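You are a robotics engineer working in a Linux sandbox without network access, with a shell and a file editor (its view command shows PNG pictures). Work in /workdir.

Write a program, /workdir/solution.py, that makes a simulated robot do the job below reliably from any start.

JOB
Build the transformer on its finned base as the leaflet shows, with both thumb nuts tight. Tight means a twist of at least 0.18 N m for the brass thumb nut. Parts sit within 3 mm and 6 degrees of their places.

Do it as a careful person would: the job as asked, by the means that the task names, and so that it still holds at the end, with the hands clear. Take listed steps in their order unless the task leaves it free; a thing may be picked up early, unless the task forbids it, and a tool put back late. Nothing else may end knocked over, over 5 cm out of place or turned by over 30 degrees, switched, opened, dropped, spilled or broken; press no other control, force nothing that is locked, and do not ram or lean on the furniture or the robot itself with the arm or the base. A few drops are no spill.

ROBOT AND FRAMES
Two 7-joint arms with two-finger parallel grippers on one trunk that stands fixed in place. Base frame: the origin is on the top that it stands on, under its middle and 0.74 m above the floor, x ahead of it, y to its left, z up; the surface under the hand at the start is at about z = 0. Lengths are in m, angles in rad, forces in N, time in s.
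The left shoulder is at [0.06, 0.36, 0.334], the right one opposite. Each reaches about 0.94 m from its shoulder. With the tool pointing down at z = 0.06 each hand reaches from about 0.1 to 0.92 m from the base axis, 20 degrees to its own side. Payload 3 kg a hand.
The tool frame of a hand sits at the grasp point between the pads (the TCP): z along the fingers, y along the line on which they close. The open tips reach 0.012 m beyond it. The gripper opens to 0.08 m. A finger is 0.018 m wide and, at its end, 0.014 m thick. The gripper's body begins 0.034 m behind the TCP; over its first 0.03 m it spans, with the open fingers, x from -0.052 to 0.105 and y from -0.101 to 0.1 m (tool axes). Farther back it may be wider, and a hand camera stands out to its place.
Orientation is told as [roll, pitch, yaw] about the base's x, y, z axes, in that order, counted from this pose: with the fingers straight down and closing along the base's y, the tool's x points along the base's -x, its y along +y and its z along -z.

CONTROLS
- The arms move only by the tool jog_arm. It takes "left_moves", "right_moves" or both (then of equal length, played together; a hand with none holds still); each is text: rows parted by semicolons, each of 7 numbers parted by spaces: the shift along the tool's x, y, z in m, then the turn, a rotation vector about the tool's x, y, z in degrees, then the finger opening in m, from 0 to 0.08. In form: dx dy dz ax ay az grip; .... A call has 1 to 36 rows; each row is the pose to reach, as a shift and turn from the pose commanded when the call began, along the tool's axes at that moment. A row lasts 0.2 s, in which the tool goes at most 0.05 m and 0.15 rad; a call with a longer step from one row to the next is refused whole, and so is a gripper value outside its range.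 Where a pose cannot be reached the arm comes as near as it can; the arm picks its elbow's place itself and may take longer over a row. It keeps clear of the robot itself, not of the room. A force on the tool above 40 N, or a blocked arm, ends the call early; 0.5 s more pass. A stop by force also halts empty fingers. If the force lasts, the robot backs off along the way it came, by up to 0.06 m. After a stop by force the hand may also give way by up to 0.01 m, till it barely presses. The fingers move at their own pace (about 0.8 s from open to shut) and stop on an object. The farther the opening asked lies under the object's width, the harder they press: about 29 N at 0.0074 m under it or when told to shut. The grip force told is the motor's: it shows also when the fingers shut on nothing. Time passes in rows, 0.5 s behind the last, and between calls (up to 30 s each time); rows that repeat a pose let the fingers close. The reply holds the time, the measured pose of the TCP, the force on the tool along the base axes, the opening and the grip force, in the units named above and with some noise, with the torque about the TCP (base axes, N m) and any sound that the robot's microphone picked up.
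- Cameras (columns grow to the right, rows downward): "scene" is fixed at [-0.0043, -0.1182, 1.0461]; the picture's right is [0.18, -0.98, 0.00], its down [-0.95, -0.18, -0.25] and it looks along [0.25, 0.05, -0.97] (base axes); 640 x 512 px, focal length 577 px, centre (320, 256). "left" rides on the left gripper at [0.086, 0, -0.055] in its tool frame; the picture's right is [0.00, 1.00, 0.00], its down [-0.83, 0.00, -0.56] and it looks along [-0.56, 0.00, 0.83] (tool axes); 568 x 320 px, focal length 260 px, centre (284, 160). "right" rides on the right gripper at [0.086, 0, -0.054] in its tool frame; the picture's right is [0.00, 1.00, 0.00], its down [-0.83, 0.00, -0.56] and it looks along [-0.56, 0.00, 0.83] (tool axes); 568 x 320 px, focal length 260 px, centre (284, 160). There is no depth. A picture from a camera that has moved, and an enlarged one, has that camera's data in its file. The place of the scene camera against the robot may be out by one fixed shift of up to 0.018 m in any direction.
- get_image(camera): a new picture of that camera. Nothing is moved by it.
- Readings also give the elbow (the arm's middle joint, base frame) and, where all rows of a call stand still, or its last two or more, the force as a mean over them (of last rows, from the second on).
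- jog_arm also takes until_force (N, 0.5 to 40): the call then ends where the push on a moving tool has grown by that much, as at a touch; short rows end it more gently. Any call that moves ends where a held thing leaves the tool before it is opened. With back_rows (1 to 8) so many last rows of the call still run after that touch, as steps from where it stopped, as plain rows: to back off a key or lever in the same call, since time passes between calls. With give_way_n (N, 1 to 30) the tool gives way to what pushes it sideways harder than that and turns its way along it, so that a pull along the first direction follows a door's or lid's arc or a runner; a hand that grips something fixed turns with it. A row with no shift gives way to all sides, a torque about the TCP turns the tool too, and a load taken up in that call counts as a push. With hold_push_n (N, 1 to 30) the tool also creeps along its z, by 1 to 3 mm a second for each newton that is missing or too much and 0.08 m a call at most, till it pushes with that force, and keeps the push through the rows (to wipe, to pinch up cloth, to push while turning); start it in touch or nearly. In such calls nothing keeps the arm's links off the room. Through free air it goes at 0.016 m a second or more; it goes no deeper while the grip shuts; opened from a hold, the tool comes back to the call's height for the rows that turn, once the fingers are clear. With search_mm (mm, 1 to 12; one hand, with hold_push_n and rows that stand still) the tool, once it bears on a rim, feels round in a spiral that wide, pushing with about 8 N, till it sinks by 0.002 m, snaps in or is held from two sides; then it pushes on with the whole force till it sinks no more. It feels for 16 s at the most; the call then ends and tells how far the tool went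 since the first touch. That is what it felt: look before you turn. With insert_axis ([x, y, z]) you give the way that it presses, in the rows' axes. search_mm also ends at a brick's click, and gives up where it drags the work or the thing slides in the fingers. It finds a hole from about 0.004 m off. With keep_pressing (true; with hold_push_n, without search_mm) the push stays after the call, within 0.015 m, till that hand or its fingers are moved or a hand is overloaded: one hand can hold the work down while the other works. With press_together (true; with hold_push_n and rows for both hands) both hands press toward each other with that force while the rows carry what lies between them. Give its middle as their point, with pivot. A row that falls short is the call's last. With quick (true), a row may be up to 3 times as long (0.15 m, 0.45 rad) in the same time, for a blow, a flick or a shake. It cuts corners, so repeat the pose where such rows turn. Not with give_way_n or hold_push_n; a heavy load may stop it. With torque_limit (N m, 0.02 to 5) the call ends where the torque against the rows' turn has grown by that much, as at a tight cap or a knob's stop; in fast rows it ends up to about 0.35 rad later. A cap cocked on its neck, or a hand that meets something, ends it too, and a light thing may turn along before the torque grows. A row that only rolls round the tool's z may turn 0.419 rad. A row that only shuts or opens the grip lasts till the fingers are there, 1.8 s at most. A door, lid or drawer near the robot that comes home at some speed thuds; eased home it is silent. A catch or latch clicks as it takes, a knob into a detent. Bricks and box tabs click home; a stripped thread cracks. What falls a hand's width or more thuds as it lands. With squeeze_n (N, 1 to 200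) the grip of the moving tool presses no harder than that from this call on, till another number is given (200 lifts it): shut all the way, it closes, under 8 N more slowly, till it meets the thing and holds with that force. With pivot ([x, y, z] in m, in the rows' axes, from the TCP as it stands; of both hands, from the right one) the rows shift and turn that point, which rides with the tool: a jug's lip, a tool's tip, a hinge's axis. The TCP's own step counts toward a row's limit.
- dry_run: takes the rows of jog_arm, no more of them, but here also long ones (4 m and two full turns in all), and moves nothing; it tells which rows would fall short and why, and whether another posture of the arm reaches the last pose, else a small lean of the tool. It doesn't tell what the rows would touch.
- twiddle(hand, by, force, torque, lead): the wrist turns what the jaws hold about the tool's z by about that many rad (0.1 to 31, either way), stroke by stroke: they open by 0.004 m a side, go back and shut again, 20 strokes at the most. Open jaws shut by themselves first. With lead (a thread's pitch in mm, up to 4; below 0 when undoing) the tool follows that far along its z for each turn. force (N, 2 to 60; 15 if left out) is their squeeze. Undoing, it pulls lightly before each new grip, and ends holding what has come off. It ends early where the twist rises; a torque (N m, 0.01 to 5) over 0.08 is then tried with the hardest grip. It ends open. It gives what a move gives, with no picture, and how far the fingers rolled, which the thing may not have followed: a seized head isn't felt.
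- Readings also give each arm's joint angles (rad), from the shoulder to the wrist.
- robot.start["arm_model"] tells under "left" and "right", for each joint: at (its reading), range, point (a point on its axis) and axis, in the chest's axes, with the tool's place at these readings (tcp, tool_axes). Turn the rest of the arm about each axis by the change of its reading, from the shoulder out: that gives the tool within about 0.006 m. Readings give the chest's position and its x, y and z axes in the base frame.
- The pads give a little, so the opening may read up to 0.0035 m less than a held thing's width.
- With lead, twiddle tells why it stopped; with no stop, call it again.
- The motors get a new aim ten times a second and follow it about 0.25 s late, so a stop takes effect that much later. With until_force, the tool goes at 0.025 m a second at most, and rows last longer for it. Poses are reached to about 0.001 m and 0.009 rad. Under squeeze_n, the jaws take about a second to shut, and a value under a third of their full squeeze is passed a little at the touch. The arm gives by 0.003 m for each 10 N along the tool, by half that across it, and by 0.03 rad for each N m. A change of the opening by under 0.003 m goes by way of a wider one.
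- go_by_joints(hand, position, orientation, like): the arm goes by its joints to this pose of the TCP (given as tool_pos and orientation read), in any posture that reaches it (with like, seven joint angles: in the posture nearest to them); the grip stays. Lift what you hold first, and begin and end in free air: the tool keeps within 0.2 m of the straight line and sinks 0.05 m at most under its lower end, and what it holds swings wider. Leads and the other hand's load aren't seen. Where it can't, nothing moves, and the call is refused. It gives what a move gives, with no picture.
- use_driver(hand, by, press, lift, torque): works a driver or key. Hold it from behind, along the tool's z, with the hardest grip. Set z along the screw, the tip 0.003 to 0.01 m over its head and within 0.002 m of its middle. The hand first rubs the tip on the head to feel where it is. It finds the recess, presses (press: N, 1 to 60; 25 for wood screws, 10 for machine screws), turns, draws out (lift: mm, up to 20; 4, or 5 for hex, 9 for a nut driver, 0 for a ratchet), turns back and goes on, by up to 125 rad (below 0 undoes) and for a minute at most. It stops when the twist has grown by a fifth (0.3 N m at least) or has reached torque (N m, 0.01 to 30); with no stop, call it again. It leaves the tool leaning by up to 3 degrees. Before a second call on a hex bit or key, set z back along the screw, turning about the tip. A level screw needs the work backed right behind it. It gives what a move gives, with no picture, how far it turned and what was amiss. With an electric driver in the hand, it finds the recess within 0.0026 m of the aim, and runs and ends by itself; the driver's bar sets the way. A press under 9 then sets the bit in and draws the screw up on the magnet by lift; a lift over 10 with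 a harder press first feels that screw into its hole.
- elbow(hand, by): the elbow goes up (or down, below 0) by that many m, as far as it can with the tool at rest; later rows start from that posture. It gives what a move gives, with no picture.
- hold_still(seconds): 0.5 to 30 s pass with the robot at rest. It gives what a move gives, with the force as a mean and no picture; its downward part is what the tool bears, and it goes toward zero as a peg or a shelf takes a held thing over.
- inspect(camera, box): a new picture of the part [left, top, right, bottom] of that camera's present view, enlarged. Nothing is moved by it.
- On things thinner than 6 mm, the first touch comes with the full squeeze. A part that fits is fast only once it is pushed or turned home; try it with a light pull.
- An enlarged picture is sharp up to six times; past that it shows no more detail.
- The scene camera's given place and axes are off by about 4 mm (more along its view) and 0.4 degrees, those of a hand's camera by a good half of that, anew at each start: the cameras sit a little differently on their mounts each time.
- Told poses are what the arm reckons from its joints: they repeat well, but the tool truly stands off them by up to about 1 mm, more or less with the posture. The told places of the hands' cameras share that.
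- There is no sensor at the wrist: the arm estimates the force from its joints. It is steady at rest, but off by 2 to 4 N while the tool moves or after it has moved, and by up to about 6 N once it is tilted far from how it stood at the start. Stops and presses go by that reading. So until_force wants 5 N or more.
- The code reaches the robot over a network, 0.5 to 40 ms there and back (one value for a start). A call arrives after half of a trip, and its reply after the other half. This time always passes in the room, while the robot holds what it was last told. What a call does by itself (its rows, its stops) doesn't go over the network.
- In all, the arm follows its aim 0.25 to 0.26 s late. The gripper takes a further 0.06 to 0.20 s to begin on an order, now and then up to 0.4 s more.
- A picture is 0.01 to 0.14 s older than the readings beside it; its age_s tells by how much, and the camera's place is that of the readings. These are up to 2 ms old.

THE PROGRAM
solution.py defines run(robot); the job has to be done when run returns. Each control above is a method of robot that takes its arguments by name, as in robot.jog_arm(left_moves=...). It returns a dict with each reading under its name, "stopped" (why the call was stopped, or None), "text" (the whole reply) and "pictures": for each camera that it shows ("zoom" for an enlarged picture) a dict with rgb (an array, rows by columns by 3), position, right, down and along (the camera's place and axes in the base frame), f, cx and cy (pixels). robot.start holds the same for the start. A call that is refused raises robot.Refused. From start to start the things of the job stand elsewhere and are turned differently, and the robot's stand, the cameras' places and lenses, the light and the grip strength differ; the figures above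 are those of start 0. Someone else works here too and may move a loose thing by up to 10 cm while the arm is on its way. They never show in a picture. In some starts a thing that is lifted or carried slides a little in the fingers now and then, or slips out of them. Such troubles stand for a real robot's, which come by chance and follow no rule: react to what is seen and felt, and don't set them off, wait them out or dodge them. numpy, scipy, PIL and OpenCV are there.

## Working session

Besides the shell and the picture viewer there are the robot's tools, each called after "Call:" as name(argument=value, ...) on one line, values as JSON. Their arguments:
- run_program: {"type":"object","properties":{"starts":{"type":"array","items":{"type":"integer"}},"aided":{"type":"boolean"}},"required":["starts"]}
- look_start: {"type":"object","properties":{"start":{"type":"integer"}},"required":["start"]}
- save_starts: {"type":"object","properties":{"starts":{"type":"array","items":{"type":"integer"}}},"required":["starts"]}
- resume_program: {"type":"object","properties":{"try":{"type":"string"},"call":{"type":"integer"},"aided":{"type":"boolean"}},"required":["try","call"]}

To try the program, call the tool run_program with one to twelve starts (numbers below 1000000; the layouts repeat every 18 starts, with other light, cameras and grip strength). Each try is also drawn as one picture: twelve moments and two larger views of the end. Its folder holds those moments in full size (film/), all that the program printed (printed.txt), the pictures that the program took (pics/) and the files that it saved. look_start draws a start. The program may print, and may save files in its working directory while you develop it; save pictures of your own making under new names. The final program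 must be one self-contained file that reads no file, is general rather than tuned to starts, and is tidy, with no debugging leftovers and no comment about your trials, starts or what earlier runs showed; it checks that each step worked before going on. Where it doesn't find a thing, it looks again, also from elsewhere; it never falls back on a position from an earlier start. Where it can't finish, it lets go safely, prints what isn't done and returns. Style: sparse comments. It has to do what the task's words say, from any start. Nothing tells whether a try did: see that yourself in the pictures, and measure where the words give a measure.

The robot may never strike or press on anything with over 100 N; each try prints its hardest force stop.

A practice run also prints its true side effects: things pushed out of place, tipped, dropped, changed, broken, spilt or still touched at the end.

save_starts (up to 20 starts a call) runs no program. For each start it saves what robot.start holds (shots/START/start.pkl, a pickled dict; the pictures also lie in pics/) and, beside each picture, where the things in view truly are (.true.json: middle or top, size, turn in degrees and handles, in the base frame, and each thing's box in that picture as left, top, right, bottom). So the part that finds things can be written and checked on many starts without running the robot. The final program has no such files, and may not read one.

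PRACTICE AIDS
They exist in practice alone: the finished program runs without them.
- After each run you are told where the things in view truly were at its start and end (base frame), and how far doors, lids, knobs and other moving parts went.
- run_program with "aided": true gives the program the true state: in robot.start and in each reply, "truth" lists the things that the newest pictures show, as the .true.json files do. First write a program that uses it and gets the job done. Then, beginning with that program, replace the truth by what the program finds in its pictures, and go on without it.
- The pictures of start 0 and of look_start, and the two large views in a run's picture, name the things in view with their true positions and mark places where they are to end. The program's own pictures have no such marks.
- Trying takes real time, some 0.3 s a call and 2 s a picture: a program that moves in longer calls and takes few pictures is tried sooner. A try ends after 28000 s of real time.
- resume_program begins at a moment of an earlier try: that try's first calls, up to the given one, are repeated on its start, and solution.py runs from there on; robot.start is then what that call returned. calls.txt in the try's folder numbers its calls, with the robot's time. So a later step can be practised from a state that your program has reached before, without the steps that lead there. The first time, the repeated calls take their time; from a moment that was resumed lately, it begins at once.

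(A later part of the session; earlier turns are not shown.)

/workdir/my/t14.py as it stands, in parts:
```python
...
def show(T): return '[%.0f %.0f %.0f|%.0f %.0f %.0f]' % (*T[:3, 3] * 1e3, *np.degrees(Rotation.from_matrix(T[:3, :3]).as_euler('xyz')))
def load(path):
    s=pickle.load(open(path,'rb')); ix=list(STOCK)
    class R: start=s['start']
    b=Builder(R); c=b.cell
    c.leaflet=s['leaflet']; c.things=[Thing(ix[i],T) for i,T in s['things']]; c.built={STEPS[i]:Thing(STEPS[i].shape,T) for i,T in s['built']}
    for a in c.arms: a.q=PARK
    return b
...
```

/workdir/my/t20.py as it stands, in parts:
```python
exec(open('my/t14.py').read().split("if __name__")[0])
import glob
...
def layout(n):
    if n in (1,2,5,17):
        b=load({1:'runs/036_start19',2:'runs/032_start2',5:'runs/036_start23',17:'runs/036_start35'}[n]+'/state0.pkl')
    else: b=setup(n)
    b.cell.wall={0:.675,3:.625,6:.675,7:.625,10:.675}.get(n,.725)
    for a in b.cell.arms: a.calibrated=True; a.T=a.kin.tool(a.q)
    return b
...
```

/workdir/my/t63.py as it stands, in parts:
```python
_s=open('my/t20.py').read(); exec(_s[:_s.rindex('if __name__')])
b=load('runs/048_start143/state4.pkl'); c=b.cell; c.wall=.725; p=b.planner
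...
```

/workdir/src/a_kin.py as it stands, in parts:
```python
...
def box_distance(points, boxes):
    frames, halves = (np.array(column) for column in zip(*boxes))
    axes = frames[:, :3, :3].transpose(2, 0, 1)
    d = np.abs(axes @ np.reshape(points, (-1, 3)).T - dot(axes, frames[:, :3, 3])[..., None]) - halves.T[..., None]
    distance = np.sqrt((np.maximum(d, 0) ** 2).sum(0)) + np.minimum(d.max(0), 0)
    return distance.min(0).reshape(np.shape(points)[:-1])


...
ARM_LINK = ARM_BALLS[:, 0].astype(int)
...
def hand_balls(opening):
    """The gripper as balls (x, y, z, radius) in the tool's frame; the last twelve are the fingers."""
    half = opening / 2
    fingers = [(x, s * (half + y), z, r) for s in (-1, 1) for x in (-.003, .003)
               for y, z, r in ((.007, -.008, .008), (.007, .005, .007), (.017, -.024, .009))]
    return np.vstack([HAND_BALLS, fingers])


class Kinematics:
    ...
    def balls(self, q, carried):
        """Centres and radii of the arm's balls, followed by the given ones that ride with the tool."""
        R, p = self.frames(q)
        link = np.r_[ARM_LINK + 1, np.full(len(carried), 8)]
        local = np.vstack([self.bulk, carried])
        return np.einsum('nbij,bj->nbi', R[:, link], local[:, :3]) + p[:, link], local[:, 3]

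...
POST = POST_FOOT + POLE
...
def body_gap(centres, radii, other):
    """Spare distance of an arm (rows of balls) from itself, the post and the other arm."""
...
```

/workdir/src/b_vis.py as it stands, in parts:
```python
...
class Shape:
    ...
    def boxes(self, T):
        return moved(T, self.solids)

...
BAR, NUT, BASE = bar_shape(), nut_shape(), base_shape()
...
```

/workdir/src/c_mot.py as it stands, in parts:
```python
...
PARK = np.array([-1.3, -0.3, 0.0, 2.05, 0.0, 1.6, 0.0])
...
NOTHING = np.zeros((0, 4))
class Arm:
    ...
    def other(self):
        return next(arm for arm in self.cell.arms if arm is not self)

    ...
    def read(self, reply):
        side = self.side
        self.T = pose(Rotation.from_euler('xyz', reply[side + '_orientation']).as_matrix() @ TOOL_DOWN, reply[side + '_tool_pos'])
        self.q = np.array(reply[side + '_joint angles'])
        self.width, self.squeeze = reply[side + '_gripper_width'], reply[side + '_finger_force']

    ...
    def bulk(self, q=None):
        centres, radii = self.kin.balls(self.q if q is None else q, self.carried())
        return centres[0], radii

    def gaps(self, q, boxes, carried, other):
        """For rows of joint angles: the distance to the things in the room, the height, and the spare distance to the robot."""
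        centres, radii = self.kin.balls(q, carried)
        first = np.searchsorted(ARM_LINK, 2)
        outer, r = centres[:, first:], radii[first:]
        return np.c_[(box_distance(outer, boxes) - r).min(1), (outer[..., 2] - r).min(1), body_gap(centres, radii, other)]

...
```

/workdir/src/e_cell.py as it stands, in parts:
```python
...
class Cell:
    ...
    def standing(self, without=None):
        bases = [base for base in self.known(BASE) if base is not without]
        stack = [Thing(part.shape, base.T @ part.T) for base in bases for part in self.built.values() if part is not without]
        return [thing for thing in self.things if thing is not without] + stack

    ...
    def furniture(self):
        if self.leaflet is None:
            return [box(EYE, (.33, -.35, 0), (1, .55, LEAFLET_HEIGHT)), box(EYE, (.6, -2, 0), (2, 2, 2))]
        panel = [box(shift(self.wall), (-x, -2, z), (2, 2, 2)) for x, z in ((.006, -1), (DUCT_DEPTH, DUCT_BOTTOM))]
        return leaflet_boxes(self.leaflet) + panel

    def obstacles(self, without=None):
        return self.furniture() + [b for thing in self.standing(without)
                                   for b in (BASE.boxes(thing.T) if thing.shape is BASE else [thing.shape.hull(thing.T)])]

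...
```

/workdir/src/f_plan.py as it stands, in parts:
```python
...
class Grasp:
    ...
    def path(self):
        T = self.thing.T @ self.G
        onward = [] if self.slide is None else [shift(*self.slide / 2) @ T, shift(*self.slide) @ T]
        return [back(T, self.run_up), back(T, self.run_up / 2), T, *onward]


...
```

```bash
cd /workdir; r=runs/053_start205; n=$(grep -n 'fell short' $r/dev.txt | head -1 | cut -d: -f1); grep -v 'fit#\|recognise#' $r/dev.txt | awk '/>> pick/{c++} c>=3' | head -24 | cut -c1-330; grep '<< plan' $r/dev.txt | tail -2 | cut -c1-300; tail -4 $r/go.txt
```

```text
[124 218s] >> pick 
[125 220s] right jog_arm set_grip<grab {'squeeze_n': 200} p [43.6 92.1 17.3] err [0.0 0.1 0.0|0.1 -0.0 -0.0] w 52.2 ff 41.4 F [-1.1 -1.7  1.6] q [ 0.23  1.44  1.25  2.15 -1.18  1.33 -1.87]  
[126 221s] right jog_arm pick<g  p [ 56.5 111.8  71.8] err [-0.3 0.5 -0.2|-0.1 0.0 0.0] w 52.2 ff 40.4 F [-0.2 -0.9 -1.3] q [ 0.22  1.4   1.35  2.11 -1.09  1.43 -1.89]  
[127 221s] >> lay_down 
[130 227s] right go_by_joints REFUSED it found no way there; nothing moved q [ 0.19  1.12  1.24  1.96 -0.65  1.33 -1.81] like [ 0.49  0.86  0.91  1.92 -0.24  0.99 -1.62] from [143.3 138.0 111.3|171.4 32.9 24.0] to [128.41 197.08  88.23] [ 14.15 -29.   173.52]
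[131 228s] right jog_arm move<hop  p [129.  153.6  98.7] err [0.3 0.0 0.3|0.0 -0.1 -0.1] w 52.2 ff 40.7 F [-0.4 -3.3  0.4] q [ 0.24  1.13  1.2   1.94 -0.62  1.27 -1.67]  
[132 229s] right jog_arm move<hop  p [127.4 160.   95.8] err [3.6 -12.9 6.1|1.5 1.3 6.3] w 52.2 ff 41.1 F [-1.1 -0.5 -0.6] q [ 0.25  1.13  1.19  1.93 -0.62  1.24 -1.63]  SHORT
[132 229s] TEXT time: 228.6 | right hand out of reach, approached as far as the arm can: row 1 (row 1: the arm would meet the robot's body; short by 0.004 m and 0.035 rad) | right joints allow a turn about the tool's z of: [2.618, -0.175] | head pan, tilt: [-0.213, 1.237]
[133 229s] right jog_arm move<hop  p [127.5 160.   95.9] err [-0.9 -37.1 7.7|2.1 3.5 16.4] w 52.2 ff 41.4 F [-0.7 -0.6 -0.2] q [ 0.25  1.13  1.19  1.93 -0.62  1.24 -1.63]  SHORT
[133 229s] TEXT time: 229.3 | right hand out of reach, approached as far as the arm can: row 1 (row 1: the arm would meet the robot's body; short by 0.013 m and 0.105 rad) | right joints allow a turn about the tool's z of: [2.618, -0.175] | head pan, tilt: [-0.213, 1.237]
[134 230s] right jog_arm move<hop  p [127.5 160.   95.9] err [-0.9 -37.1 7.7|2.1 3.5 16.4] w 52.2 ff 41.0 F [-0.6 -0.5  0. ] q [ 0.25  1.13  1.19  1.93 -0.62  1.24 -1.63]  SHORT
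[134 230s] TEXT time: 230.0 | right hand out of reach, approached as far as the arm can: row 1 (row 1: the arm would meet the robot's body; short by 0.013 m and 0.105 rad) | right joints allow a turn about the tool's z of: [2.618, -0.175] | head pan, tilt: [-0.213, 1.237]
[134 230s] !! lay_down the right arm fell short
[134 230s] !! pick the right arm fell short
[134 230s] >> recover blue coil 
[135 232s] right jog_arm recover<g  p [126.5 160.1 170.5] err [-1.0 0.1 0.5|-0.3 -0.1 -0.0] w 52.2 ff 40.7 F [-2.1 -0.3  0.1] q [ 0.2   1.04  1.31  1.93 -0.52  1.35 -1.61]  
[136 232s] >> lay_down 
[138 240s] right go_by_joints REFUSED it found no way there; nothing moved q [ 0.81  0.81  0.53  1.68 -0.81  0.62  0.28] like [ 1.11  0.78  0.13  1.75 -0.93  0.24  1.09] from [274.2 320.7 100.1|-171.3 12.1 -92.4] to [266.44 329.01  73.72] [ -0.09 -27.66  55.48]
[139 241s] right jog_arm move<hop  p [272.4 323.6  90.7] err [0.5 -1.0 5.4|-1.8 0.3 3.4] w 52.2 ff 40.7 F [ 1.4  0.6 -0.8] q [ 0.85  0.81  0.46  1.69 -0.85  0.54  0.46]  SHORT
[139 241s] TEXT time: 241.2 | right hand out of reach, approached as far as the arm can: row 2 (row 2: the arm would meet the robot's body; short by 0.005 m and 0.07 rad) | right joints allow a turn about the tool's z of: [1.222, -4.189] | head pan, tilt: [-0.213, 1.237]
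[140 242s] right jog_arm move<hop  p [272.5 323.5  90.4] err [2.9 -3.7 14.0|-7.9 0.3 13.0] w 52.2 ff 40.8 F [ 1.4  0.8 -1.3] q [ 0.85  0.81  0.46  1.69 -0.85  0.54  0.46]  SHORT
[140 242s] TEXT time: 241.9 | right hand out of reach, approached as far as the arm can: row 1 (row 1: the arm would meet the robot's body; short by 0.005 m and 0.087 rad) | right joints allow a turn about the tool's z of: [1.222, -4.189] | head pan, tilt: [-0.213, 1.237]
[141 243s] right jog_arm move<hop  p [272.5 323.8  89.7] err [6.1 -5.2 16.0|-14.4 -0.0 22.0] w 52.2 ff 41.1 F [ 1.8  0.7 -0.8] q [ 0.85  0.81  0.46  1.69 -0.85  0.54  0.46]  SHORT
[141 243s] TEXT time: 242.7 | right hand out of reach, approached as far as the arm can: row 1 (row 1: the arm would meet the robot's body; short by 0.005 m and 0.122 rad) | right joints allow a turn about the tool's z of: [1.222, -4.189] | head pan, tilt: [-0.213, 1.237]
[100 165s] << plan ('right', '[3.1 98.7 0.0|-0.0 -0.0 57.1]', 'tool', '[-6.2 122.3 44.9|-0.0 31.5 30.0]', 0.06, 1.31, 'least', 0.15, array([ 0.04, -0.01,  0.  ]), None) cpu 12.1
[115 205s] << plan ('right', '[43.7 92.2 0.0|-0.0 -0.0 55.4]', 'tool', '[43.7 92.2 17.2|0.0 -25.8 -124.6]', 0.06, 0.84, 'least', 0.4, None, ('[280.0 300.0 0.0|-0.0 -0.0 -79.6]', 'tool', '[280.0 300.0 17.2|0.0 -25.8 100.4]')) cpu 1.5
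GO left -2.38 -0.3 0.67 2.05 -0.02 1.68 0.01 | 0.1 0.02 -0.09 -0.0 -0.02 0.0 0.02
GO left -1.84 -0.3 0.34 2.05 -0.01 1.64 0.01 | 0.06 0.01 -0.05 0.0 -0.02 -0.0 0.01
GO left -2.41 -0.37 0.41 2.07 0.1 1.54 -0.04 | 0.09 0.01 -0.08 -0.0 -0.03 -0.0 0.03
GO left -2.64 -0.3 0.0 2.05 0.0 1.6 0.0 | 0.12 -0.0 -0.1 -0.0 -0.03 0.0 0.02
```

```bash
cd /workdir; for r in runs/053_start183 runs/053_start201; do echo $r; grep -v 'fit#\|recognise#' $r/dev.txt | grep -B7 -A2 -m1 'TEXT.*force' | cut -c1-300; done
```

```text
runs/053_start183
runs/053_start201
```

```bash
cd /workdir; for r in runs/053_start183 runs/053_start201; do echo $r; grep -n -i "force" $r/calls.txt | grep -v until_force | head -3 | cut -c1-200;  grep -v 'fit#\|recognise#' $r/dev.txt | awk '{ if (match($0,/ F \[[^]]*\]/)) { s=substr($0,RSTART+4,RLENGTH-5); n=split(s,a," "); m=0; for(i=1;i<=n;i++) m+=a[i]*a[i]; if (m>400 || $0 ~ /above 40|over 40/) print } }' | cut -c1-330 | head -5; grep -c "stopped" $r/dev.txt; grep -o "stopped in row [0-9]* ([a-z]* hand): .*" $r/dev.txt | sed -E 's/row [0-9]+//' | cut -c1-90 | sort | uniq -c; done; r=runs/053_start205; grep -v 'fit#\|recognise#' $r/dev.txt | awk '/>> recover/{c++} c>=2' | grep -v TEXT | head -14 | cut -c1-250; grep -v 'fit#\|recognise#' runs/053_start187/dev.txt | grep -E 'REFUSED|SHORT|<< plan' | head -12 | cut -c1-270
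```

```text
runs/053_start183
12
      4 stopped in  (left hand): the force on the tool changed by as much as was asked; the comman
      1 stopped in  (left hand): the force on the tool passed its limit at 40 N (the readings are 
      3 stopped in  (right hand): the force on the tool changed by as much as was asked; the comma
runs/053_start201
14
      3 stopped in  (left hand): the force on the tool changed by as much as was asked; the comman
      1 stopped in  (left hand): the force on the tool passed its limit at 40 N (the readings are 
      3 stopped in  (left hand): the held thing left the tool; the commanded pose is now the measu
      4 stopped in  (right hand): the force on the tool changed by as much as was asked; the comma
      3 stopped in  (right hand): the held thing left the tool; the commanded pose is now the meas
[134 230s] >> recover blue coil 
[135 232s] right jog_arm recover<g  p [126.5 160.1 170.5] err [-1.0 0.1 0.5|-0.3 -0.1 -0.0] w 52.2 ff 40.7 F [-2.1 -0.3  0.1] q [ 0.2   1.04  1.31  1.93 -0.52  1.35 -1.61]  
[136 232s] >> lay_down 
[138 240s] right go_by_joints REFUSED it found no way there; nothing moved q [ 0.81  0.81  0.53  1.68 -0.81  0.62  0.28] like [ 1.11  0.78  0.13  1.75 -0.93  0.24  1.09] from [274.2 320.7 100.1|-171.3 12.1 -92.4] to [266.44 329.01  73.72] [ -0.09 -27
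[139 241s] right jog_arm move<hop  p [272.4 323.6  90.7] err [0.5 -1.0 5.4|-1.8 0.3 3.4] w 52.2 ff 40.7 F [ 1.4  0.6 -0.8] q [ 0.85  0.81  0.46  1.69 -0.85  0.54  0.46]  SHORT
[140 242s] right jog_arm move<hop  p [272.5 323.5  90.4] err [2.9 -3.7 14.0|-7.9 0.3 13.0] w 52.2 ff 40.8 F [ 1.4  0.8 -1.3] q [ 0.85  0.81  0.46  1.69 -0.85  0.54  0.46]  SHORT
[141 243s] right jog_arm move<hop  p [272.5 323.8  89.7] err [6.1 -5.2 16.0|-14.4 -0.0 22.0] w 52.2 ff 41.1 F [ 1.8  0.7 -0.8] q [ 0.85  0.81  0.46  1.69 -0.85  0.54  0.46]  SHORT
[143 244s] right jog_arm move<lay_down  p [272.6 323.8  89.8] err [-9.4 -27.9 56.7|-15.2 0.4 21.6] w 52.2 ff 40.9 F [ 1.5  0.6 -0.9] q [ 0.85  0.81  0.46  1.69 -0.85  0.54  0.46]  SHORT
[144 244s] right jog_arm move<lay_down  p [272.6 323.7  89.7] err [-9.4 -28.0 56.6|-15.2 0.4 21.6] w 52.2 ff 41.1 F [ 1.5  0.8 -0.9] q [ 0.85  0.81  0.46  1.69 -0.85  0.54  0.46]  SHORT
[144 244s] !! lay_down the right arm fell short
[144 244s] >> recover blue coil 
[145 246s] right jog_arm recover<g  p [272.8 323.1 170.3] err [0.2 -0.6 0.3|-0.0 0.0 -0.5] w 52.2 ff 41.1 F [ 1.9  1.4 -1.9] q [ 0.79  0.67  0.55  1.73 -0.74  0.65  0.38]  
[146 246s] >> lay_down 
[146 246s] right go_by_joints REFUSED it found no way there; nothing moved q [ 0.79  0.67  0.55  1.73 -0.74  0.65  0.38] like [ 1.07  0.78  0.17  1.74 -1.05  0.25  1.17] from [272.8 323.1 170.3|-171.5 15.6 -99.9] to [265.76 328.    73.75] [ -0.04 -28
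[27 21s] << plan ('right', '[230.3 -58.4 0.0|-0.0 -0.0 3.9]', 'tool', '[232.3 -58.3 32.0|0.0 -12.0 -176.1]', 0.14, 3.51, 'least', 0.4, None, None) cpu 0.0
[46 52s] << plan ('right', '[230.3 -58.4 0.0|-0.0 -0.0 3.9]', 'tool', '[232.3 -58.3 32.0|0.0 -12.0 -176.1]', 0.14, 3.51, 'least', 0.4, None, None) cpu 0.0
[71 82s] << plan ('right', '[225.4 235.6 0.0|-0.0 -0.0 143.8]', 'tool', '[236.3 227.6 14.5|-0.0 -0.0 143.8]', 0.14, 3.51, 'least', 0.4, None, None) cpu 0.0
[97 112s] << plan ('right', '[8.8 98.5 0.0|0.0 0.0 56.9]', 'tool', '[-0.2 121.3 44.9|0.0 31.5 30.0]', 0.06, 1.27, 'least', 0.15, array([0.04, 0.01, 0.  ]), None) cpu 20.5
[111 159s] << plan ('right', '[42.3 106.2 0.0|0.0 0.0 54.3]', 'tool', '[36.1 97.7 17.2|-0.0 -25.8 -125.7]', 0.06, 0.98, 'least', 0.4, None, ('[280.0 300.0 0.0|0.0 0.0 -35.7]', 'tool', '[271.4 306.2 17.2|-0.0 -25.8 144.3]')) cpu 2.1
[126 191s] right go_by_joints REFUSED it found no way there; nothing moved q [ 0.24  1.39  1.35  2.1  -1.08  1.41 -1.87] like [ 0.11  1.18  1.4   1.88 -0.86  1.19 -1.39] from [49.1 115.9 71.7|179.8 25.6 54.4] to [201.73 223.79 179.34] [  -1.26  -21.21 -177.83]
[127 193s] right jog_arm move<hop  p [ 91.7 152.   97.4] err [-4.8 -4.3 -3.2|0.0 0.5 1.9] w 52.3 ff 41.8 F [ 0.4  0.2 -1. ] q [ 0.2   1.35  1.38  2.03 -1.03  1.36 -1.72]  SHORT
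[128 194s] right jog_arm move<hop  p [ 91.6 152.   97.3] err [-56.1 -40.7 -39.0|-0.9 1.9 19.6] w 52.3 ff 42.0 F [ 0.5  0.3 -1. ] q [ 0.2   1.35  1.38  2.03 -1.03  1.36 -1.72]  SHORT
[129 194s] right jog_arm move<hop  p [ 91.6 152.   97.3] err [-56.1 -40.7 -39.0|-0.9 1.9 19.6] w 52.3 ff 42.0 F [ 0.4  0.3 -1. ] q [ 0.2   1.35  1.38  2.03 -1.03  1.36 -1.72]  SHORT
[130 196s] right jog_arm recover<g  p [ 91.5 151.8 152.4] err [-0.1 -0.2 -17.6|-0.1 -0.1 0.0] w 52.3 ff 41.6 F [-1.   1.1  0.8] q [ 0.17  1.31  1.48  2.04 -0.96  1.43 -1.71]  SHORT
[131 196s] right go_by_joints REFUSED it found no way there; nothing moved q [ 0.17  1.31  1.48  2.04 -0.96  1.43 -1.71] like [ 0.38  0.8   1.14  1.97 -0.37  1.26 -1.62] from [91.5 151.8 152.4|179.1 23.8 38.4] to [ 98.63 157.13 158.53] [  17.99  -25.13 -172.41]
[134 200s] right go_by_joints REFUSED it found no way there; nothing moved q [ 0.23  1.25  1.42  1.93 -0.79  1.49 -1.33] like [ 0.62  0.5   0.71  1.9   0.06  0.89 -1.32] from [98.5 157.0 158.6|162.0 25.4 7.7] to [198.49 246.19 201.19] [  8.41 -19.5  144.53]
```

```bash
cd /workdir; cat > my/t64.py <<'EOF'
_s=open('my/t20.py').read(); exec(_s[:_s.rindex('if __name__')])
b=load('runs/053_start205/state2.pkl'); c=b.cell
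L,R=c.arms
def rep(arm,q,oq,w=.052):
    cen,r=arm.kin.balls(np.array(q),hand_balls(w)); cen=cen[0]
    oc,orr=arm.other.kin.balls(np.array(oq),hand_balls(.08)); oc=oc[0]
    link=np.r_[ARM_LINK,np.full(len(r)-len(ARM_LINK),7)]
    d=np.linalg.norm(cen[:,None]-oc[None],axis=2)-r[:,None]-orr
    d[link<1]=9
    o=np.dstack(np.unravel_index(np.argsort(d,axis=None)[:3],d.shape))[0]
    print(' body_gap %.3f'%body_gap(cen[None],r,(oc,orr))[0],'other:',[(int(i),int(link[i]),int(j),int(link[j]),round(float(d[i,j]),3)) for i,j in o])
    d=np.linalg.norm(cen[:,None]-cen[None],axis=2)-r[:,None]-r
    d[~((link[:,None]==7)&(link[None]==4))]=9
    o=np.dstack(np.unravel_index(np.argsort(d,axis=None)[:3],d.shape))[0]
    print('   self:',[(int(i),int(j),round(float(d[i,j]),3)) for i,j in o], 'post %.3f'%(box_distance(cen[link>=1],POST)-r[link>=1]).min(), int(np.argmin((box_distance(cen,POST)-r))))
oq=[-2.52,-.3,-.1,2.05,-.03,1.6,.02]
for q in ([0.25,1.13,1.19,1.93,-0.62,1.24,-1.63],[ 0.49,0.86,0.91,1.92,-0.24,0.99,-1.62],[0.85,0.81,0.46,1.69,-0.85,0.54,0.46],[1.11,0.78,0.13,1.75,-0.93,0.24,1.09],[0.2,1.35,1.38,2.03,-1.03,1.36,-1.72],[0.17,1.31,1.48,2.04,-0.96,1.43,-1.71]):
    print(q); rep(R,q,oq)
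EOF
OMP_NUM_THREADS=1 python3 my/t64.py; grep -n "" runs/053_start205/calls.txt | sed -n '126,133p' | cut -c1-260; grep "GO left" runs/053_start205/go.txt | tail -12;  grep "GO left" runs/053_start187/go.txt | head -12
```

```text
[0.25, 1.13, 1.19, 1.93, -0.62, 1.24, -1.63]
 body_gap 0.013 other: [(35, 7, 2, -1, 0.047), (44, 7, 6, 0, 0.052), (35, 7, 6, 0, 0.055)]
   self: [(50, 29, 0.051), (49, 29, 0.056), (48, 29, 0.065)] post 0.109 65
[0.49, 0.86, 0.91, 1.92, -0.24, 0.99, -1.62]
 body_gap 0.001 other: [(35, 7, 2, -1, 0.035), (35, 7, 1, -1, 0.045), (35, 7, 6, 0, 0.047)]
   self: [(50, 29, 0.051), (49, 29, 0.056), (48, 29, 0.065)] post 0.114 43
[0.85, 0.81, 0.46, 1.69, -0.85, 0.54, 0.46]
 body_gap 0.017 other: [(50, 7, 6, 0, 0.051), (43, 7, 2, -1, 0.052), (50, 7, 2, -1, 0.057)]
   self: [(55, 29, 0.072), (57, 29, 0.075), (56, 29, 0.075)] post 0.111 18
[1.11, 0.78, 0.13, 1.75, -0.93, 0.24, 1.09]
 body_gap 0.008 other: [(50, 7, 6, 0, 0.042), (50, 7, 2, -1, 0.044), (43, 7, 2, -1, 0.044)]
   self: [(44, 29, 0.064), (45, 29, 0.064), (46, 29, 0.069)] post 0.061 18
[0.2, 1.35, 1.38, 2.03, -1.03, 1.36, -1.72]
 body_gap 0.008 other: [(44, 7, 6, 0, 0.042), (44, 7, 7, 0, 0.043), (44, 7, 8, 0, 0.047)]
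   self: [(50, 29, 0.053), (49, 29, 0.057), (48, 29, 0.065)] post 0.083 28
[0.17, 1.31, 1.48, 2.04, -0.96, 1.43, -1.71]
 body_gap -0.014 other: [(44, 7, 8, 0, 0.02), (35, 7, 8, 0, 0.037), (44, 7, 7, 0, 0.04)]
   self: [(50, 29, 0.053), (49, 29, 0.057), (48, 29, 0.065)] post 0.082 28
126:126 220.8 s jog_arm
127:127 220.8 s inspect
128:128 222.4 s go_by_joints
129:129 223.7 s go_by_joints
130:130 226.7 s go_by_joints
131:131 227.8 s jog_arm
132:132 228.6 s jog_arm
133:133 229.3 s jog_arm
GO left -2.24 -0.3 0.0 2.05 0.0 1.6 0.0 | -0.04 0.0 0.03 -0.0 0.01 0.0 -0.01
GO left -2.01 -0.3 0.0 2.05 0.0 1.6 0.0 | 0.06 0.0 -0.05 0.0 -0.01 0.0 0.01
GO left -2.48 -0.3 0.0 2.05 0.0 1.6 0.0 | 0.0 0.0 -0.0 0.0 -0.0 -0.0 0.0
GO left -2.04 -0.3 0.0 2.05 0.0 1.6 0.0 | 0.06 0.0 -0.05 -0.0 -0.02 0.0 0.02
GO left -1.3 -0.3 0.0 2.05 0.0 1.6 0.0 | 0.04 -0.0 -0.04 0.0 -0.01 -0.0 0.01
GO left -1.91 -0.3 0.0 2.05 0.0 1.6 0.0 | 0.07 -0.0 -0.06 0.0 -0.01 -0.0 0.01
GO left -2.27 -0.3 -0.03 2.05 -0.01 1.6 0.01 | -0.0 0.0 0.0 0.0 0.0 0.0 -0.0
GO left -2.7 -0.3 0.0 2.05 0.0 1.6 0.0 | 0.1 -0.0 -0.08 0.0 -0.02 0.0 0.02
GO left -2.38 -0.3 0.67 2.05 -0.02 1.68 0.01 | 0.1 0.02 -0.09 -0.0 -0.02 0.0 0.02
GO left -1.84 -0.3 0.34 2.05 -0.01 1.64 0.01 | 0.06 0.01 -0.05 0.0 -0.02 -0.0 0.01
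GO left -2.41 -0.37 0.41 2.07 0.1 1.54 -0.04 | 0.09 0.01 -0.08 -0.0 -0.03 -0.0 0.03
GO left -2.64 -0.3 0.0 2.05 0.0 1.6 0.0 | 0.12 -0.0 -0.1 -0.0 -0.03 0.0 0.02
GO left 0.12 -0.69 0.28 2.46 0.25 1.6 0.29 | 0.01 -0.0 -0.01 0.0 -0.0 -0.01 0.0
GO left 0.12 -0.43 0.24 2.35 0.3 1.88 0.29 | 0.01 -0.0 -0.01 0.0 -0.0 -0.0 0.0
GO left -0.59 -0.36 0.12 2.2 0.15 1.74 0.15 | 0.03 0.0 -0.03 0.0 -0.01 -0.0 0.01
GO left -1.3 -0.3 0.0 2.05 0.0 1.6 0.0 | 0.05 -0.0 -0.04 0.0 -0.01 -0.0 0.01
GO left -1.7 -0.3 -0.02 2.05 -0.0 1.6 0.0 | 0.05 -0.0 -0.05 0.0 -0.01 -0.0 0.01
GO left -2.16 -0.3 0.0 2.05 0.0 1.6 0.0 | 0.07 -0.0 -0.06 0.0 -0.02 -0.0 0.01
GO left -2.27 -0.3 0.0 2.05 0.0 1.6 0.0 | -0.01 -0.0 0.0 0.0 0.0 -0.0 -0.0
GO left -2.0 -0.3 0.0 2.05 0.0 1.6 0.0 | 0.07 0.0 -0.05 -0.0 -0.02 -0.0 0.02
GO left -2.5 -0.3 0.0 2.05 0.0 1.6 0.0 | 0.09 -0.0 -0.07 0.0 -0.02 -0.0 0.02
GO left -2.04 -0.3 0.0 2.05 0.0 1.6 0.0 | 0.06 0.0 -0.05 -0.0 -0.01 -0.0 0.02
GO left -1.72 -0.3 0.0 2.05 0.0 1.6 0.0 | -0.07 0.0 0.06 -0.0 0.02 0.0 -0.02
GO left -2.25 -0.3 0.03 2.05 0.01 1.6 -0.01 | -0.02 -0.0 0.01 0.0 0.0 -0.0 -0.01
```

```bash
cd /workdir; cat > my/t65.py <<'EOF'
_s=open('my/t20.py').read(); exec(_s[:_s.rindex('if __name__')])
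import re
rows=[]
for r in sorted(glob.glob('runs/03[5-9]_*')+glob.glob('runs/04*')+glob.glob('runs/05*')):
    if not os.path.exists(r+'/dev.txt'): continue
    sp=glob.glob(r+'/state*.pkl')
    if not sp: sp=glob.glob('runs/*_'+r.split('_')[1]+'/state0.pkl')
    if not sp: continue
    st=pickle.load(open(sp[0],'rb'))['start']
    kin={s:Kinematics(st,s) for s in ('left','right')}
    L=open(r+'/dev.txt').read().split('\n')
    for i,l in enumerate(L):
        m=re.match(r'\[(\d+) \d+s\] (left|right) jog_arm.* w ([\d.]+).* q \[([^]]*)\]',l)
        if not m: continue
        side=m[2]; q=np.array(m[4].split(),float); short='SHORT' in l and "robot's body" in L[i+1]
        cen,rad=kin[side].balls(q,hand_balls(float(m[3])/1e3)); cen=cen[0]
        for who in ('left','right'):
            oc,orr=kin[who].balls(PARK,NOTHING); oc=oc[0][:7]; orr=orr[:7]
            d=(np.linalg.norm(cen[24:,None]-oc[None],axis=2)-rad[24:,None]-orr)
            k=np.unravel_index(d.argmin(),d.shape)
            if d.min()<.07: rows.append((side,who,short,round(float(d.min()),3),int(k[0]+24),int(k[1]),r[5:],int(m[1])))
pickle.dump(rows,open('my/t65.pkl','wb'))
from collections import defaultdict
g=defaultdict(list)
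grp=lambda k:'end' if k in(35,43,44,50,36,42,45,49) else 'body' if 35<=k<=54 else 'cam' if 55<=k<=57 else 'finger' if k>57 else 'wrist'
for s,w,sh,d,k,j,r,c in rows: g[(s,w,grp(k),sh)].append((d,j))
for k in sorted(g): 
    v=sorted(set(g[k])); print(k,len(v),' '.join('%d/%d'%(d*1e3,j) for d,j in (v if k[3] else v[:9])))
EOF
OMP_NUM_THREADS=1 python3 my/t65.py
```

```text
('left', 'left', 'cam', False) 11 57/2 58/2 59/2 61/2 63/2 64/2 65/2 66/2 67/2
('left', 'left', 'cam', True) 10 31/2 32/2 34/2 35/2 36/2 37/2 39/2 50/2 59/2 68/2
('left', 'left', 'end', False) 12 51/6 56/0 56/1 57/1 58/0 58/6 59/1 60/1 63/1
('left', 'left', 'end', True) 6 35/1 36/1 38/0 42/1 44/1 47/1
('left', 'left', 'finger', False) 24 45/0 47/0 48/0 49/0 50/0 52/0 53/0 54/0 55/0
('left', 'left', 'finger', True) 13 19/0 22/0 23/0 24/0 27/0 29/0 30/0 31/0 32/0 33/0 34/0 37/0 39/0
('left', 'left', 'wrist', False) 2 62/6 63/6
('left', 'left', 'wrist', True) 1 43/6
('left', 'right', 'body', False) 26 37/1 48/3 51/1 53/3 54/3 56/3 57/1 58/1 59/1
('left', 'right', 'body', True) 8 38/1 40/1 41/1 42/1 43/2 44/1 46/1 53/1
('left', 'right', 'cam', False) 33 45/2 51/2 57/2 59/2 60/1 60/2 60/6 61/2 61/6
('left', 'right', 'cam', True) 9 31/2 32/2 33/2 34/2 35/2 37/2 38/2 39/2 41/2
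('left', 'right', 'end', False) 40 40/2 48/6 49/1 50/1 52/1 54/0 55/6 56/0 57/0
('left', 'right', 'end', True) 9 36/1 38/2 39/1 40/1 43/1 45/1 50/2 58/2 60/2
('left', 'right', 'finger', False) 3 65/0 67/0 70/0
('left', 'right', 'finger', True) 10 25/0 27/0 28/0 29/0 30/0 32/0 33/0 35/0 36/0 37/0
('left', 'right', 'wrist', False) 17 39/6 44/6 46/6 48/6 52/6 54/6 56/6 58/6 59/6
('right', 'left', 'body', False) 36 42/2 44/2 45/1 45/2 45/6 46/1 46/2 46/6 47/1
('right', 'left', 'body', True) 7 39/1 40/2 43/1 44/2 45/2 47/1 48/1
('right', 'left', 'cam', False) 50 41/6 42/6 43/6 44/6 45/1 45/6 46/6 47/1 47/2
('right', 'left', 'cam', True) 9 30/2 31/2 33/2 34/2 35/1 35/2 36/2 38/2 39/2
('right', 'left', 'end', False) 101 36/6 38/6 40/6 41/6 42/6 43/6 44/0 45/1 45/2
('right', 'left', 'end', True) 21 32/6 34/2 37/1 37/6 38/1 38/2 38/6 39/0 39/6 40/6 41/1 41/6 42/1 42/6 46/6 47/2 48/2 48/6 49/2 51/6 52/2
('right', 'left', 'finger', False) 2 65/0 68/0
('right', 'left', 'finger', True) 5 28/0 32/0 33/0 34/0 37/0
('right', 'left', 'wrist', False) 3 39/6 65/6 67/6
('right', 'right', 'cam', False) 25 40/2 41/2 42/2 43/2 47/2 50/2 55/6 56/6 57/2
('right', 'right', 'cam', True) 12 31/2 33/2 34/2 35/2 36/2 37/2 38/2 39/2 48/2 49/2 57/2 64/2
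('right', 'right', 'end', False) 10 57/1 60/1 63/0 64/0 65/0 65/3 67/0 67/1 68/1
('right', 'right', 'end', True) 4 36/1 37/0 40/1 42/1
('right', 'right', 'finger', False) 12 57/0 59/0 60/0 61/0 62/0 63/0 64/0 65/0 66/0
('right', 'right', 'finger', True) 13 20/0 21/0 22/0 25/0 26/0 27/0 28/0 29/0 30/0 32/0 34/0 35/0 36/0
('right', 'right', 'wrist', False) 2 55/6 56/6
('right', 'right', 'wrist', True) 1 52/6
```

```bash
cd /workdir; for r in runs/053_start183 runs/053_start201; do echo $r; grep -v 'fit#\|recognise#' $r/dev.txt | grep -B8 -A4 -m1 'passed its limit' | grep -v TEXT | cut -c1-230;  done;  grep -v 'fit#\|recognise#' runs/053_start201/dev.txt | grep -E '<< plan|!!' | sed -n 4,11p | cut -c1-220
```

```text
runs/053_start183
[241 405s] << plan ('left', '[334.3 18.7 0.0|-0.0 -0.0 94.5]', 'tool', '[342.0 -28.0 25.0|0.0 0.0 0.0]', 0.14, 2.02, 'least', 0.15, array([-0.03, -0.03,  0.  ]), None) cpu 3.3
[241 405s] >> reach_for 
[253 430s] left jog_arm move<reach_for  p [343.3 -30.5  59.9] err [0.2 0.3 -0.1|-0.1 0.0 0.3] w 0.0 ff 17.5 F [0.7 0.2 1.8] q [ 0.49  0.39  0.39  2.43 -0.41  0.38  1.24]  
[255 431s] left jog_arm move<reach_for  p [343.1 -30.6  42.7] err [0.0 0.6 -0.3|0.4 -0.0 -0.1] w 0.0 ff 17.4 F [ 1.  -0.4  1.4] q [ 0.52  0.44  0.35  2.41 -0.45  0.35  1.26]  
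[256 433s] left jog_arm feel_to<reach_for {'until_force': 8} p [342.9 -31.4  25.7] err [-0.2 -0.2 0.7|-0.1 0.0 -0.2] w 0.0 ff 17.6 F [1.3 0.1 1.3] q [ 0.55  0.49  0.31  2.39 -0.49  0.31  1.29]  
[256 433s] >> drag 
[257 435s] left jog_arm drag<g {'until_force': 5} p [342.8 -32.2  22.3] err [-0.1 -0.8 5.6|0.0 0.0 0.0] w 0.0 ff 17.4 F [0.3 0.3 1.8] q [ 0.56  0.5   0.3   2.39 -0.49  0.3   1.29] stopped in row 6 (left hand): the force on the too
[258 436s] left jog_arm drag<g  p [342.9 -32.2  22.2] err [0.1 0.0 1.9|0.1 -0.0 -0.0] w 0.0 ff 17.9 F [-0.9  1.9  7. ] q [ 0.56  0.5   0.3   2.39 -0.49  0.3   1.29]  
[259 437s] left jog_arm drag<g {'until_force': 18} p [342.  -33.9  22.1] err [25.2 28.7 1.8|0.1 -0.0 -0.0] w 0.0 ff 17.4 F [-0.3  1.9  2.2] q [ 0.57  0.5   0.3   2.39 -0.49  0.31  1.3 ] stopped in row 2 (left hand): the force on t
[260 438s] left jog_arm drag<g  p [341.9 -33.7  34.6] err [-0.1 0.2 0.5|0.0 0.0 0.0] w 0.0 ff 0.1 F [ 0.9 -0.6  0.9] q [ 0.55  0.47  0.33  2.4  -0.47  0.33  1.28]  
[261 440s] left jog_arm drag<g  p [341.4 -33.9  83.9] err [-0.5 -0.2 -0.7|-0.0 -0.1 0.0] w 60.3 ff 0.2 F [ 0.4 -0.6  1.7] q [ 0.46  0.33  0.44  2.44 -0.34  0.42  1.19]  
[262 440s] >> plan clamp bar
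[262 440s] << plan ('right', '[335.3 14.6 0.0|0.0 -0.0 94.2]', 'tool', '[343.0 -32.0 25.0|0.0 0.0 0.0]', 0.14, 2.02, 'least', 0.15, array([-0.03, -0.03,  0.  ]), None) cpu 2.5
runs/053_start201
[354 638s] << plan ('left', '[336.5 16.1 0.0|-0.0 -0.0 94.5]', 'tool', '[344.0 -30.0 25.0|0.0 0.0 0.0]', 0.14, 2.02, 'least', 0.15, array([-0.03, -0.03,  0.  ]), None) cpu 2.3
[354 638s] >> reach_for 
[365 660s] left jog_arm move<reach_for  p [342.4 -29.9  59.2] err [-0.3 -0.3 -0.8|-0.0 -0.1 -0.2] w 0.0 ff 28.5 F [-0.3 -0.5  0. ] q [ 0.5   0.39  0.38  2.43 -0.41  0.37  1.23]  
[367 662s] left jog_arm move<reach_for  p [341.5 -30.4  43.6] err [-0.8 -0.0 0.6|-0.0 -0.1 -0.1] w 0.0 ff 29.0 F [-1.3 -0.1  0.6] q [ 0.53  0.44  0.34  2.42 -0.45  0.34  1.26]  
[368 664s] left jog_arm feel_to<reach_for {'until_force': 8} p [342.7 -30.8  25.2] err [0.4 -0.4 0.2|-0.0 -0.1 -0.1] w 0.0 ff 28.6 F [-0.9  0.3  0.7] q [ 0.57  0.49  0.3   2.4  -0.48  0.31  1.29]  
[368 664s] >> drag 
[369 665s] left jog_arm drag<g {'until_force': 5} p [342.5 -30.7  22.6] err [-0.2 0.1 6.4|0.0 0.0 0.0] w 0.0 ff 29.5 F [-0.4  0.8  0.5] q [ 0.57  0.5   0.29  2.4  -0.49  0.3   1.29] stopped in row 5 (left hand): the force on the t
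[370 666s] left jog_arm drag<g  p [342.5 -30.7  22.6] err [0.0 0.0 2.0|0.0 0.0 0.0] w 0.0 ff 29.2 F [-1.2  2.4  6.1] q [ 0.57  0.5   0.29  2.4  -0.49  0.3   1.29]  
[371 667s] left jog_arm drag<g {'until_force': 18} p [337.  -36.9  22.5] err [20.5 24.2 1.9|0.0 0.0 0.0] w 0.8 ff 0.1 F [ 0.1 -0.6  1.8] q [ 0.59  0.5   0.3   2.39 -0.48  0.3   1.3 ] stopped in row 4 (left hand): the force on the 
[372 669s] left jog_arm drag<g  p [337.2 -36.7  34.2] err [0.2 0.2 -0.3|0.0 0.0 0.0] w 0.0 ff 0.1 F [-0.6 -0.4  0.1] q [ 0.57  0.47  0.32  2.4  -0.46  0.33  1.28]  
[373 670s] left jog_arm drag<g  p [337.4 -36.3  84.5] err [0.3 0.4 0.3|0.1 -0.0 0.0] w 60.1 ff 0.1 F [-1.3 -0.3  0.3] q [ 0.48  0.33  0.43  2.44 -0.34  0.43  1.19]  
[374 670s] >> plan clamp bar
[374 670s] << plan ('right', '[333.9 13.7 0.0|0.0 -0.0 93.9]', 'tool', '[341.0 -33.0 25.0|0.0 0.0 0.0]', 0.14, 2.02, 'least', 0.15, array([-0.03, -0.03,  0.  ]), None) cpu 2.4
[93 131s] << plan ('right', '[132.6 257.2 0.0|0.0 -0.0 167.0]', 'tool', '[138.0 236.9 33.9|0.0 -14.3 150.0]', 0.14, 1.45, 'least', 0.15, array([0.11, 0.07, 0.  ]), None) cpu 28.4
[114 206s] << plan ('right', '[132.6 257.2 0.0|0.0 -0.0 167.0]', 'tool', '[138.0 236.9 33.9|0.0 -14.3 150.0]', 0.14, 1.45, 'least', 0.15, array([0.11, 0.07, 0.  ]), None) cpu 27.9
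[128 251s] << plan ('right', '[131.7 256.8 0.0|-0.0 0.0 167.2]', 'tool', '[142.0 239.8 33.9|-0.0 -14.3 90.0]', 0.14, 1.36, 'least', 0.15, array([ 0.01, -0.04,  0.  ]), None) cpu 22.7
[137 290s] !! reach_for the right hand did not get there
[140 294s] << plan None cpu 29.3
[189 382s] << plan ('right', '[131.2 257.0 0.0|0.0 -0.0 167.1]', 'tool', '[137.0 236.9 33.9|0.0 -14.3 150.0]', 0.14, 1.43, 'least', 0.15, array([0.11, 0.07, 0.  ]), None) cpu 31.6
[205 438s] << plan ('right', '[236.7 323.6 0.0|0.0 -0.0 173.4]', 'tool', '[250.1 322.0 14.5|0.0 -0.0 173.4]', 0.14, 3.11, 'least', 0.4, None, None) cpu 0.0
[231 471s] << plan ('right', '[278.6 235.8 0.0|0.0 0.0 46.1]', 'tool', '[278.6 235.8 23.0|0.0 -0.0 -133.9]', 0.14, 3.51, 'least', 0.4, None, None) cpu 0.0
```

```bash
cd /workdir; cat > my/t66.py <<'EOF'
_s=open('my/t20.py').read(); exec(_s[:_s.rindex('if __name__')])
b=load('runs/053_start183/state4.pkl'); c=b.cell; c.wall=.625
L,R=c.arms
q=np.array([0.56,0.5,0.3,2.39,-0.49,0.3,1.29])
cen,r=L.kin.balls(q,hand_balls(0)); cen=cen[0]
for name,bx in (('furn',c.furniture()),('things',[x for t in c.standing() if t.shape is not BAR for x in t.shape.boxes(t.T)])):
    d=box_distance(cen,bx)-r; o=np.argsort(d)[:4]; print(name,[(int(i),round(float(d[i]),3),cen[i].round(3)) for i in o])
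print(L.gaps(q[None],c.obstacles(),hand_balls(0),R.bulk()))
print(show(c.leaflet))
EOF
OMP_NUM_THREADS=1 python3 my/t66.py; grep -A1 -m1 'passed its limit' runs/053_start183/dev.txt | tail -1 | cut -c1-500;  for r in runs/053_start183 runs/053_start201 runs/047_start111 runs/048_start129; do grep -E "drag<g \{'until_force': 18" $r/dev.txt | sed -E "s/jog_arm drag<g \{'until_force': 18\}//" | cut -c1-215; done
```

```text
furn [(53, 0.032, array([ 0.385, -0.024,  0.077])), (51, 0.033, array([ 0.385, -0.038,  0.078])), (65, 0.04, array([ 0.348, -0.024,  0.017])), (54, 0.04, array([ 0.385, -0.024,  0.094]))]
things [(57, 0.066, array([ 0.253, -0.03 ,  0.082])), (28, 0.075, array([0.242, 0.033, 0.229])), (43, 0.075, array([0.346, 0.051, 0.076])), (35, 0.076, array([ 0.345, -0.111,  0.077]))]
[[0.    0.01  0.146]]
[390 12 0|0 0 7]
[260 438s] left jog_arm drag<g  p [341.9 -33.7  34.6] err [-0.1 0.2 0.5|0.0 0.0 0.0] w 0.0 ff 0.1 F [ 0.9 -0.6  0.9] q [ 0.55  0.47  0.33  2.4  -0.47  0.33  1.28]  
[124 247s] right  p [247.6 302.8  30.9] err [0.4 -0.6 2.0|-0.1 0.2 -0.5] w 0.0 ff 22.9 F [-3.1 -2.4  7.8] q [ 0.43  1.27  1.02  1.58 -1.    0.88 -0.9 ]  
[259 437s] left  p [342.  -33.9  22.1] err [25.2 28.7 1.8|0.1 -0.0 -0.0] w 0.0 ff 17.4 F [-0.3  1.9  2.2] q [ 0.57  0.5   0.3   2.39 -0.49  0.31  1.3 ] stopped in row 2 (left hand): the force on the tool passed its 
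[277 466s] right  p [317.8 -59.9  22.2] err [1.8 2.6 2.0|-0.0 -0.3 0.1] w 0.0 ff 18.1 F [ 2.8  2.7 11.1] q [-0.08  0.53  0.72  2.58 -1.18  0.37  1.72]  
[395 660s] left  p [  40.9 -186.    30.9] err [-0.7 0.6 1.7|-0.2 0.2 -0.1] w 0.0 ff 2.3 F [-0.3  1.5 13.1] q [ 0.43  1.06  0.89  2.17 -1.98  0.25 -2.38]  
[125 248s] right  p [137.7 236.5  31.5] err [-109.7 -68.6 1.8|-0.1 0.1 0.1] w 0.0 ff 32.1 F [-3.5 -3.1  5.2] q [ 1.27  0.65  0.15  2.04  0.38  0.39 -1.56]  SHORT
[202 435s] right  p [247.9 305.8  31.5] err [-0.2 0.2 1.8|0.1 -0.1 0.1] w 0.0 ff 32.1 F [-3.8 -2.   9.8] q [ 1.17  0.85  0.1   1.63  0.29  0.63 -1.61]  
[371 667s] left  p [337.  -36.9  22.5] err [20.5 24.2 1.9|0.0 0.0 0.0] w 0.8 ff 0.1 F [ 0.1 -0.6  1.8] q [ 0.59  0.5   0.3   2.39 -0.48  0.3   1.3 ] stopped in row 4 (left hand): the force on the tool passed its lim
[390 698s] right  p [317.2 -60.8  22.4] err [2.0 2.0 2.0|0.2 -0.2 0.1] w 0.0 ff 26.3 F [ 2.1  3.6 10.8] q [-0.08  0.52  0.71  2.58 -1.19  0.35  1.71]  
[119 211s] right  p [136.7 235.3  30.6] err [-109.8 -68.9 1.9|0.0 0.0 0.0] w 0.0 ff 26.7 F [-0.4 -0.4  5. ] q [ 0.17  1.66  1.36  1.94 -1.61  1.18 -0.51]  SHORT
[134 253s] right  p [147.2 201.4  30.8] err [-1.2 2.2 2.0|0.4 -0.0 0.1] w 0.0 ff 27.5 F [ 0.4  5.3 10.1] q [ 0.76  0.7   0.52  2.16 -1.14  0.24  0.66]  
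[282 456s] left  p [338.1 -36.8  22.7] err [21.5 24.8 2.1|0.0 0.0 0.0] w 1.5 ff 0.2 F [-1.   0.1  0. ] q [ 0.62  0.49  0.27  2.39 -0.44  0.3   1.27] stopped in row 4 (left hand): the force on the tool passed its lim
[300 486s] right  p [310.3  32.8  22.2] err [1.4 2.6 2.1|0.1 -0.1 -0.0] w 0.0 ff 21.7 F [3.2 3.7 9.4] q [ 0.53  0.49  0.37  2.44 -0.63  0.29  0.94]  
[120 224s] right  p [249.  305.2  30.9] err [0.9 1.0 1.6|-0.2 -0.0 0.0] w 0.0 ff 19.6 F [-0.5 -1.7  9.8] q [ 0.78  0.96  0.55  1.62 -0.32  0.65 -1.25]  
[250 405s] left  p [318.2 -63.5  22. ] err [0.3 -1.3 2.2|0.0 0.0 -0.1] w 0.0 ff 16.6 F [ 3.  -0.9 11.5] q [ 0.63  0.52  0.31  2.35 -0.5   0.33  1.38]  
```

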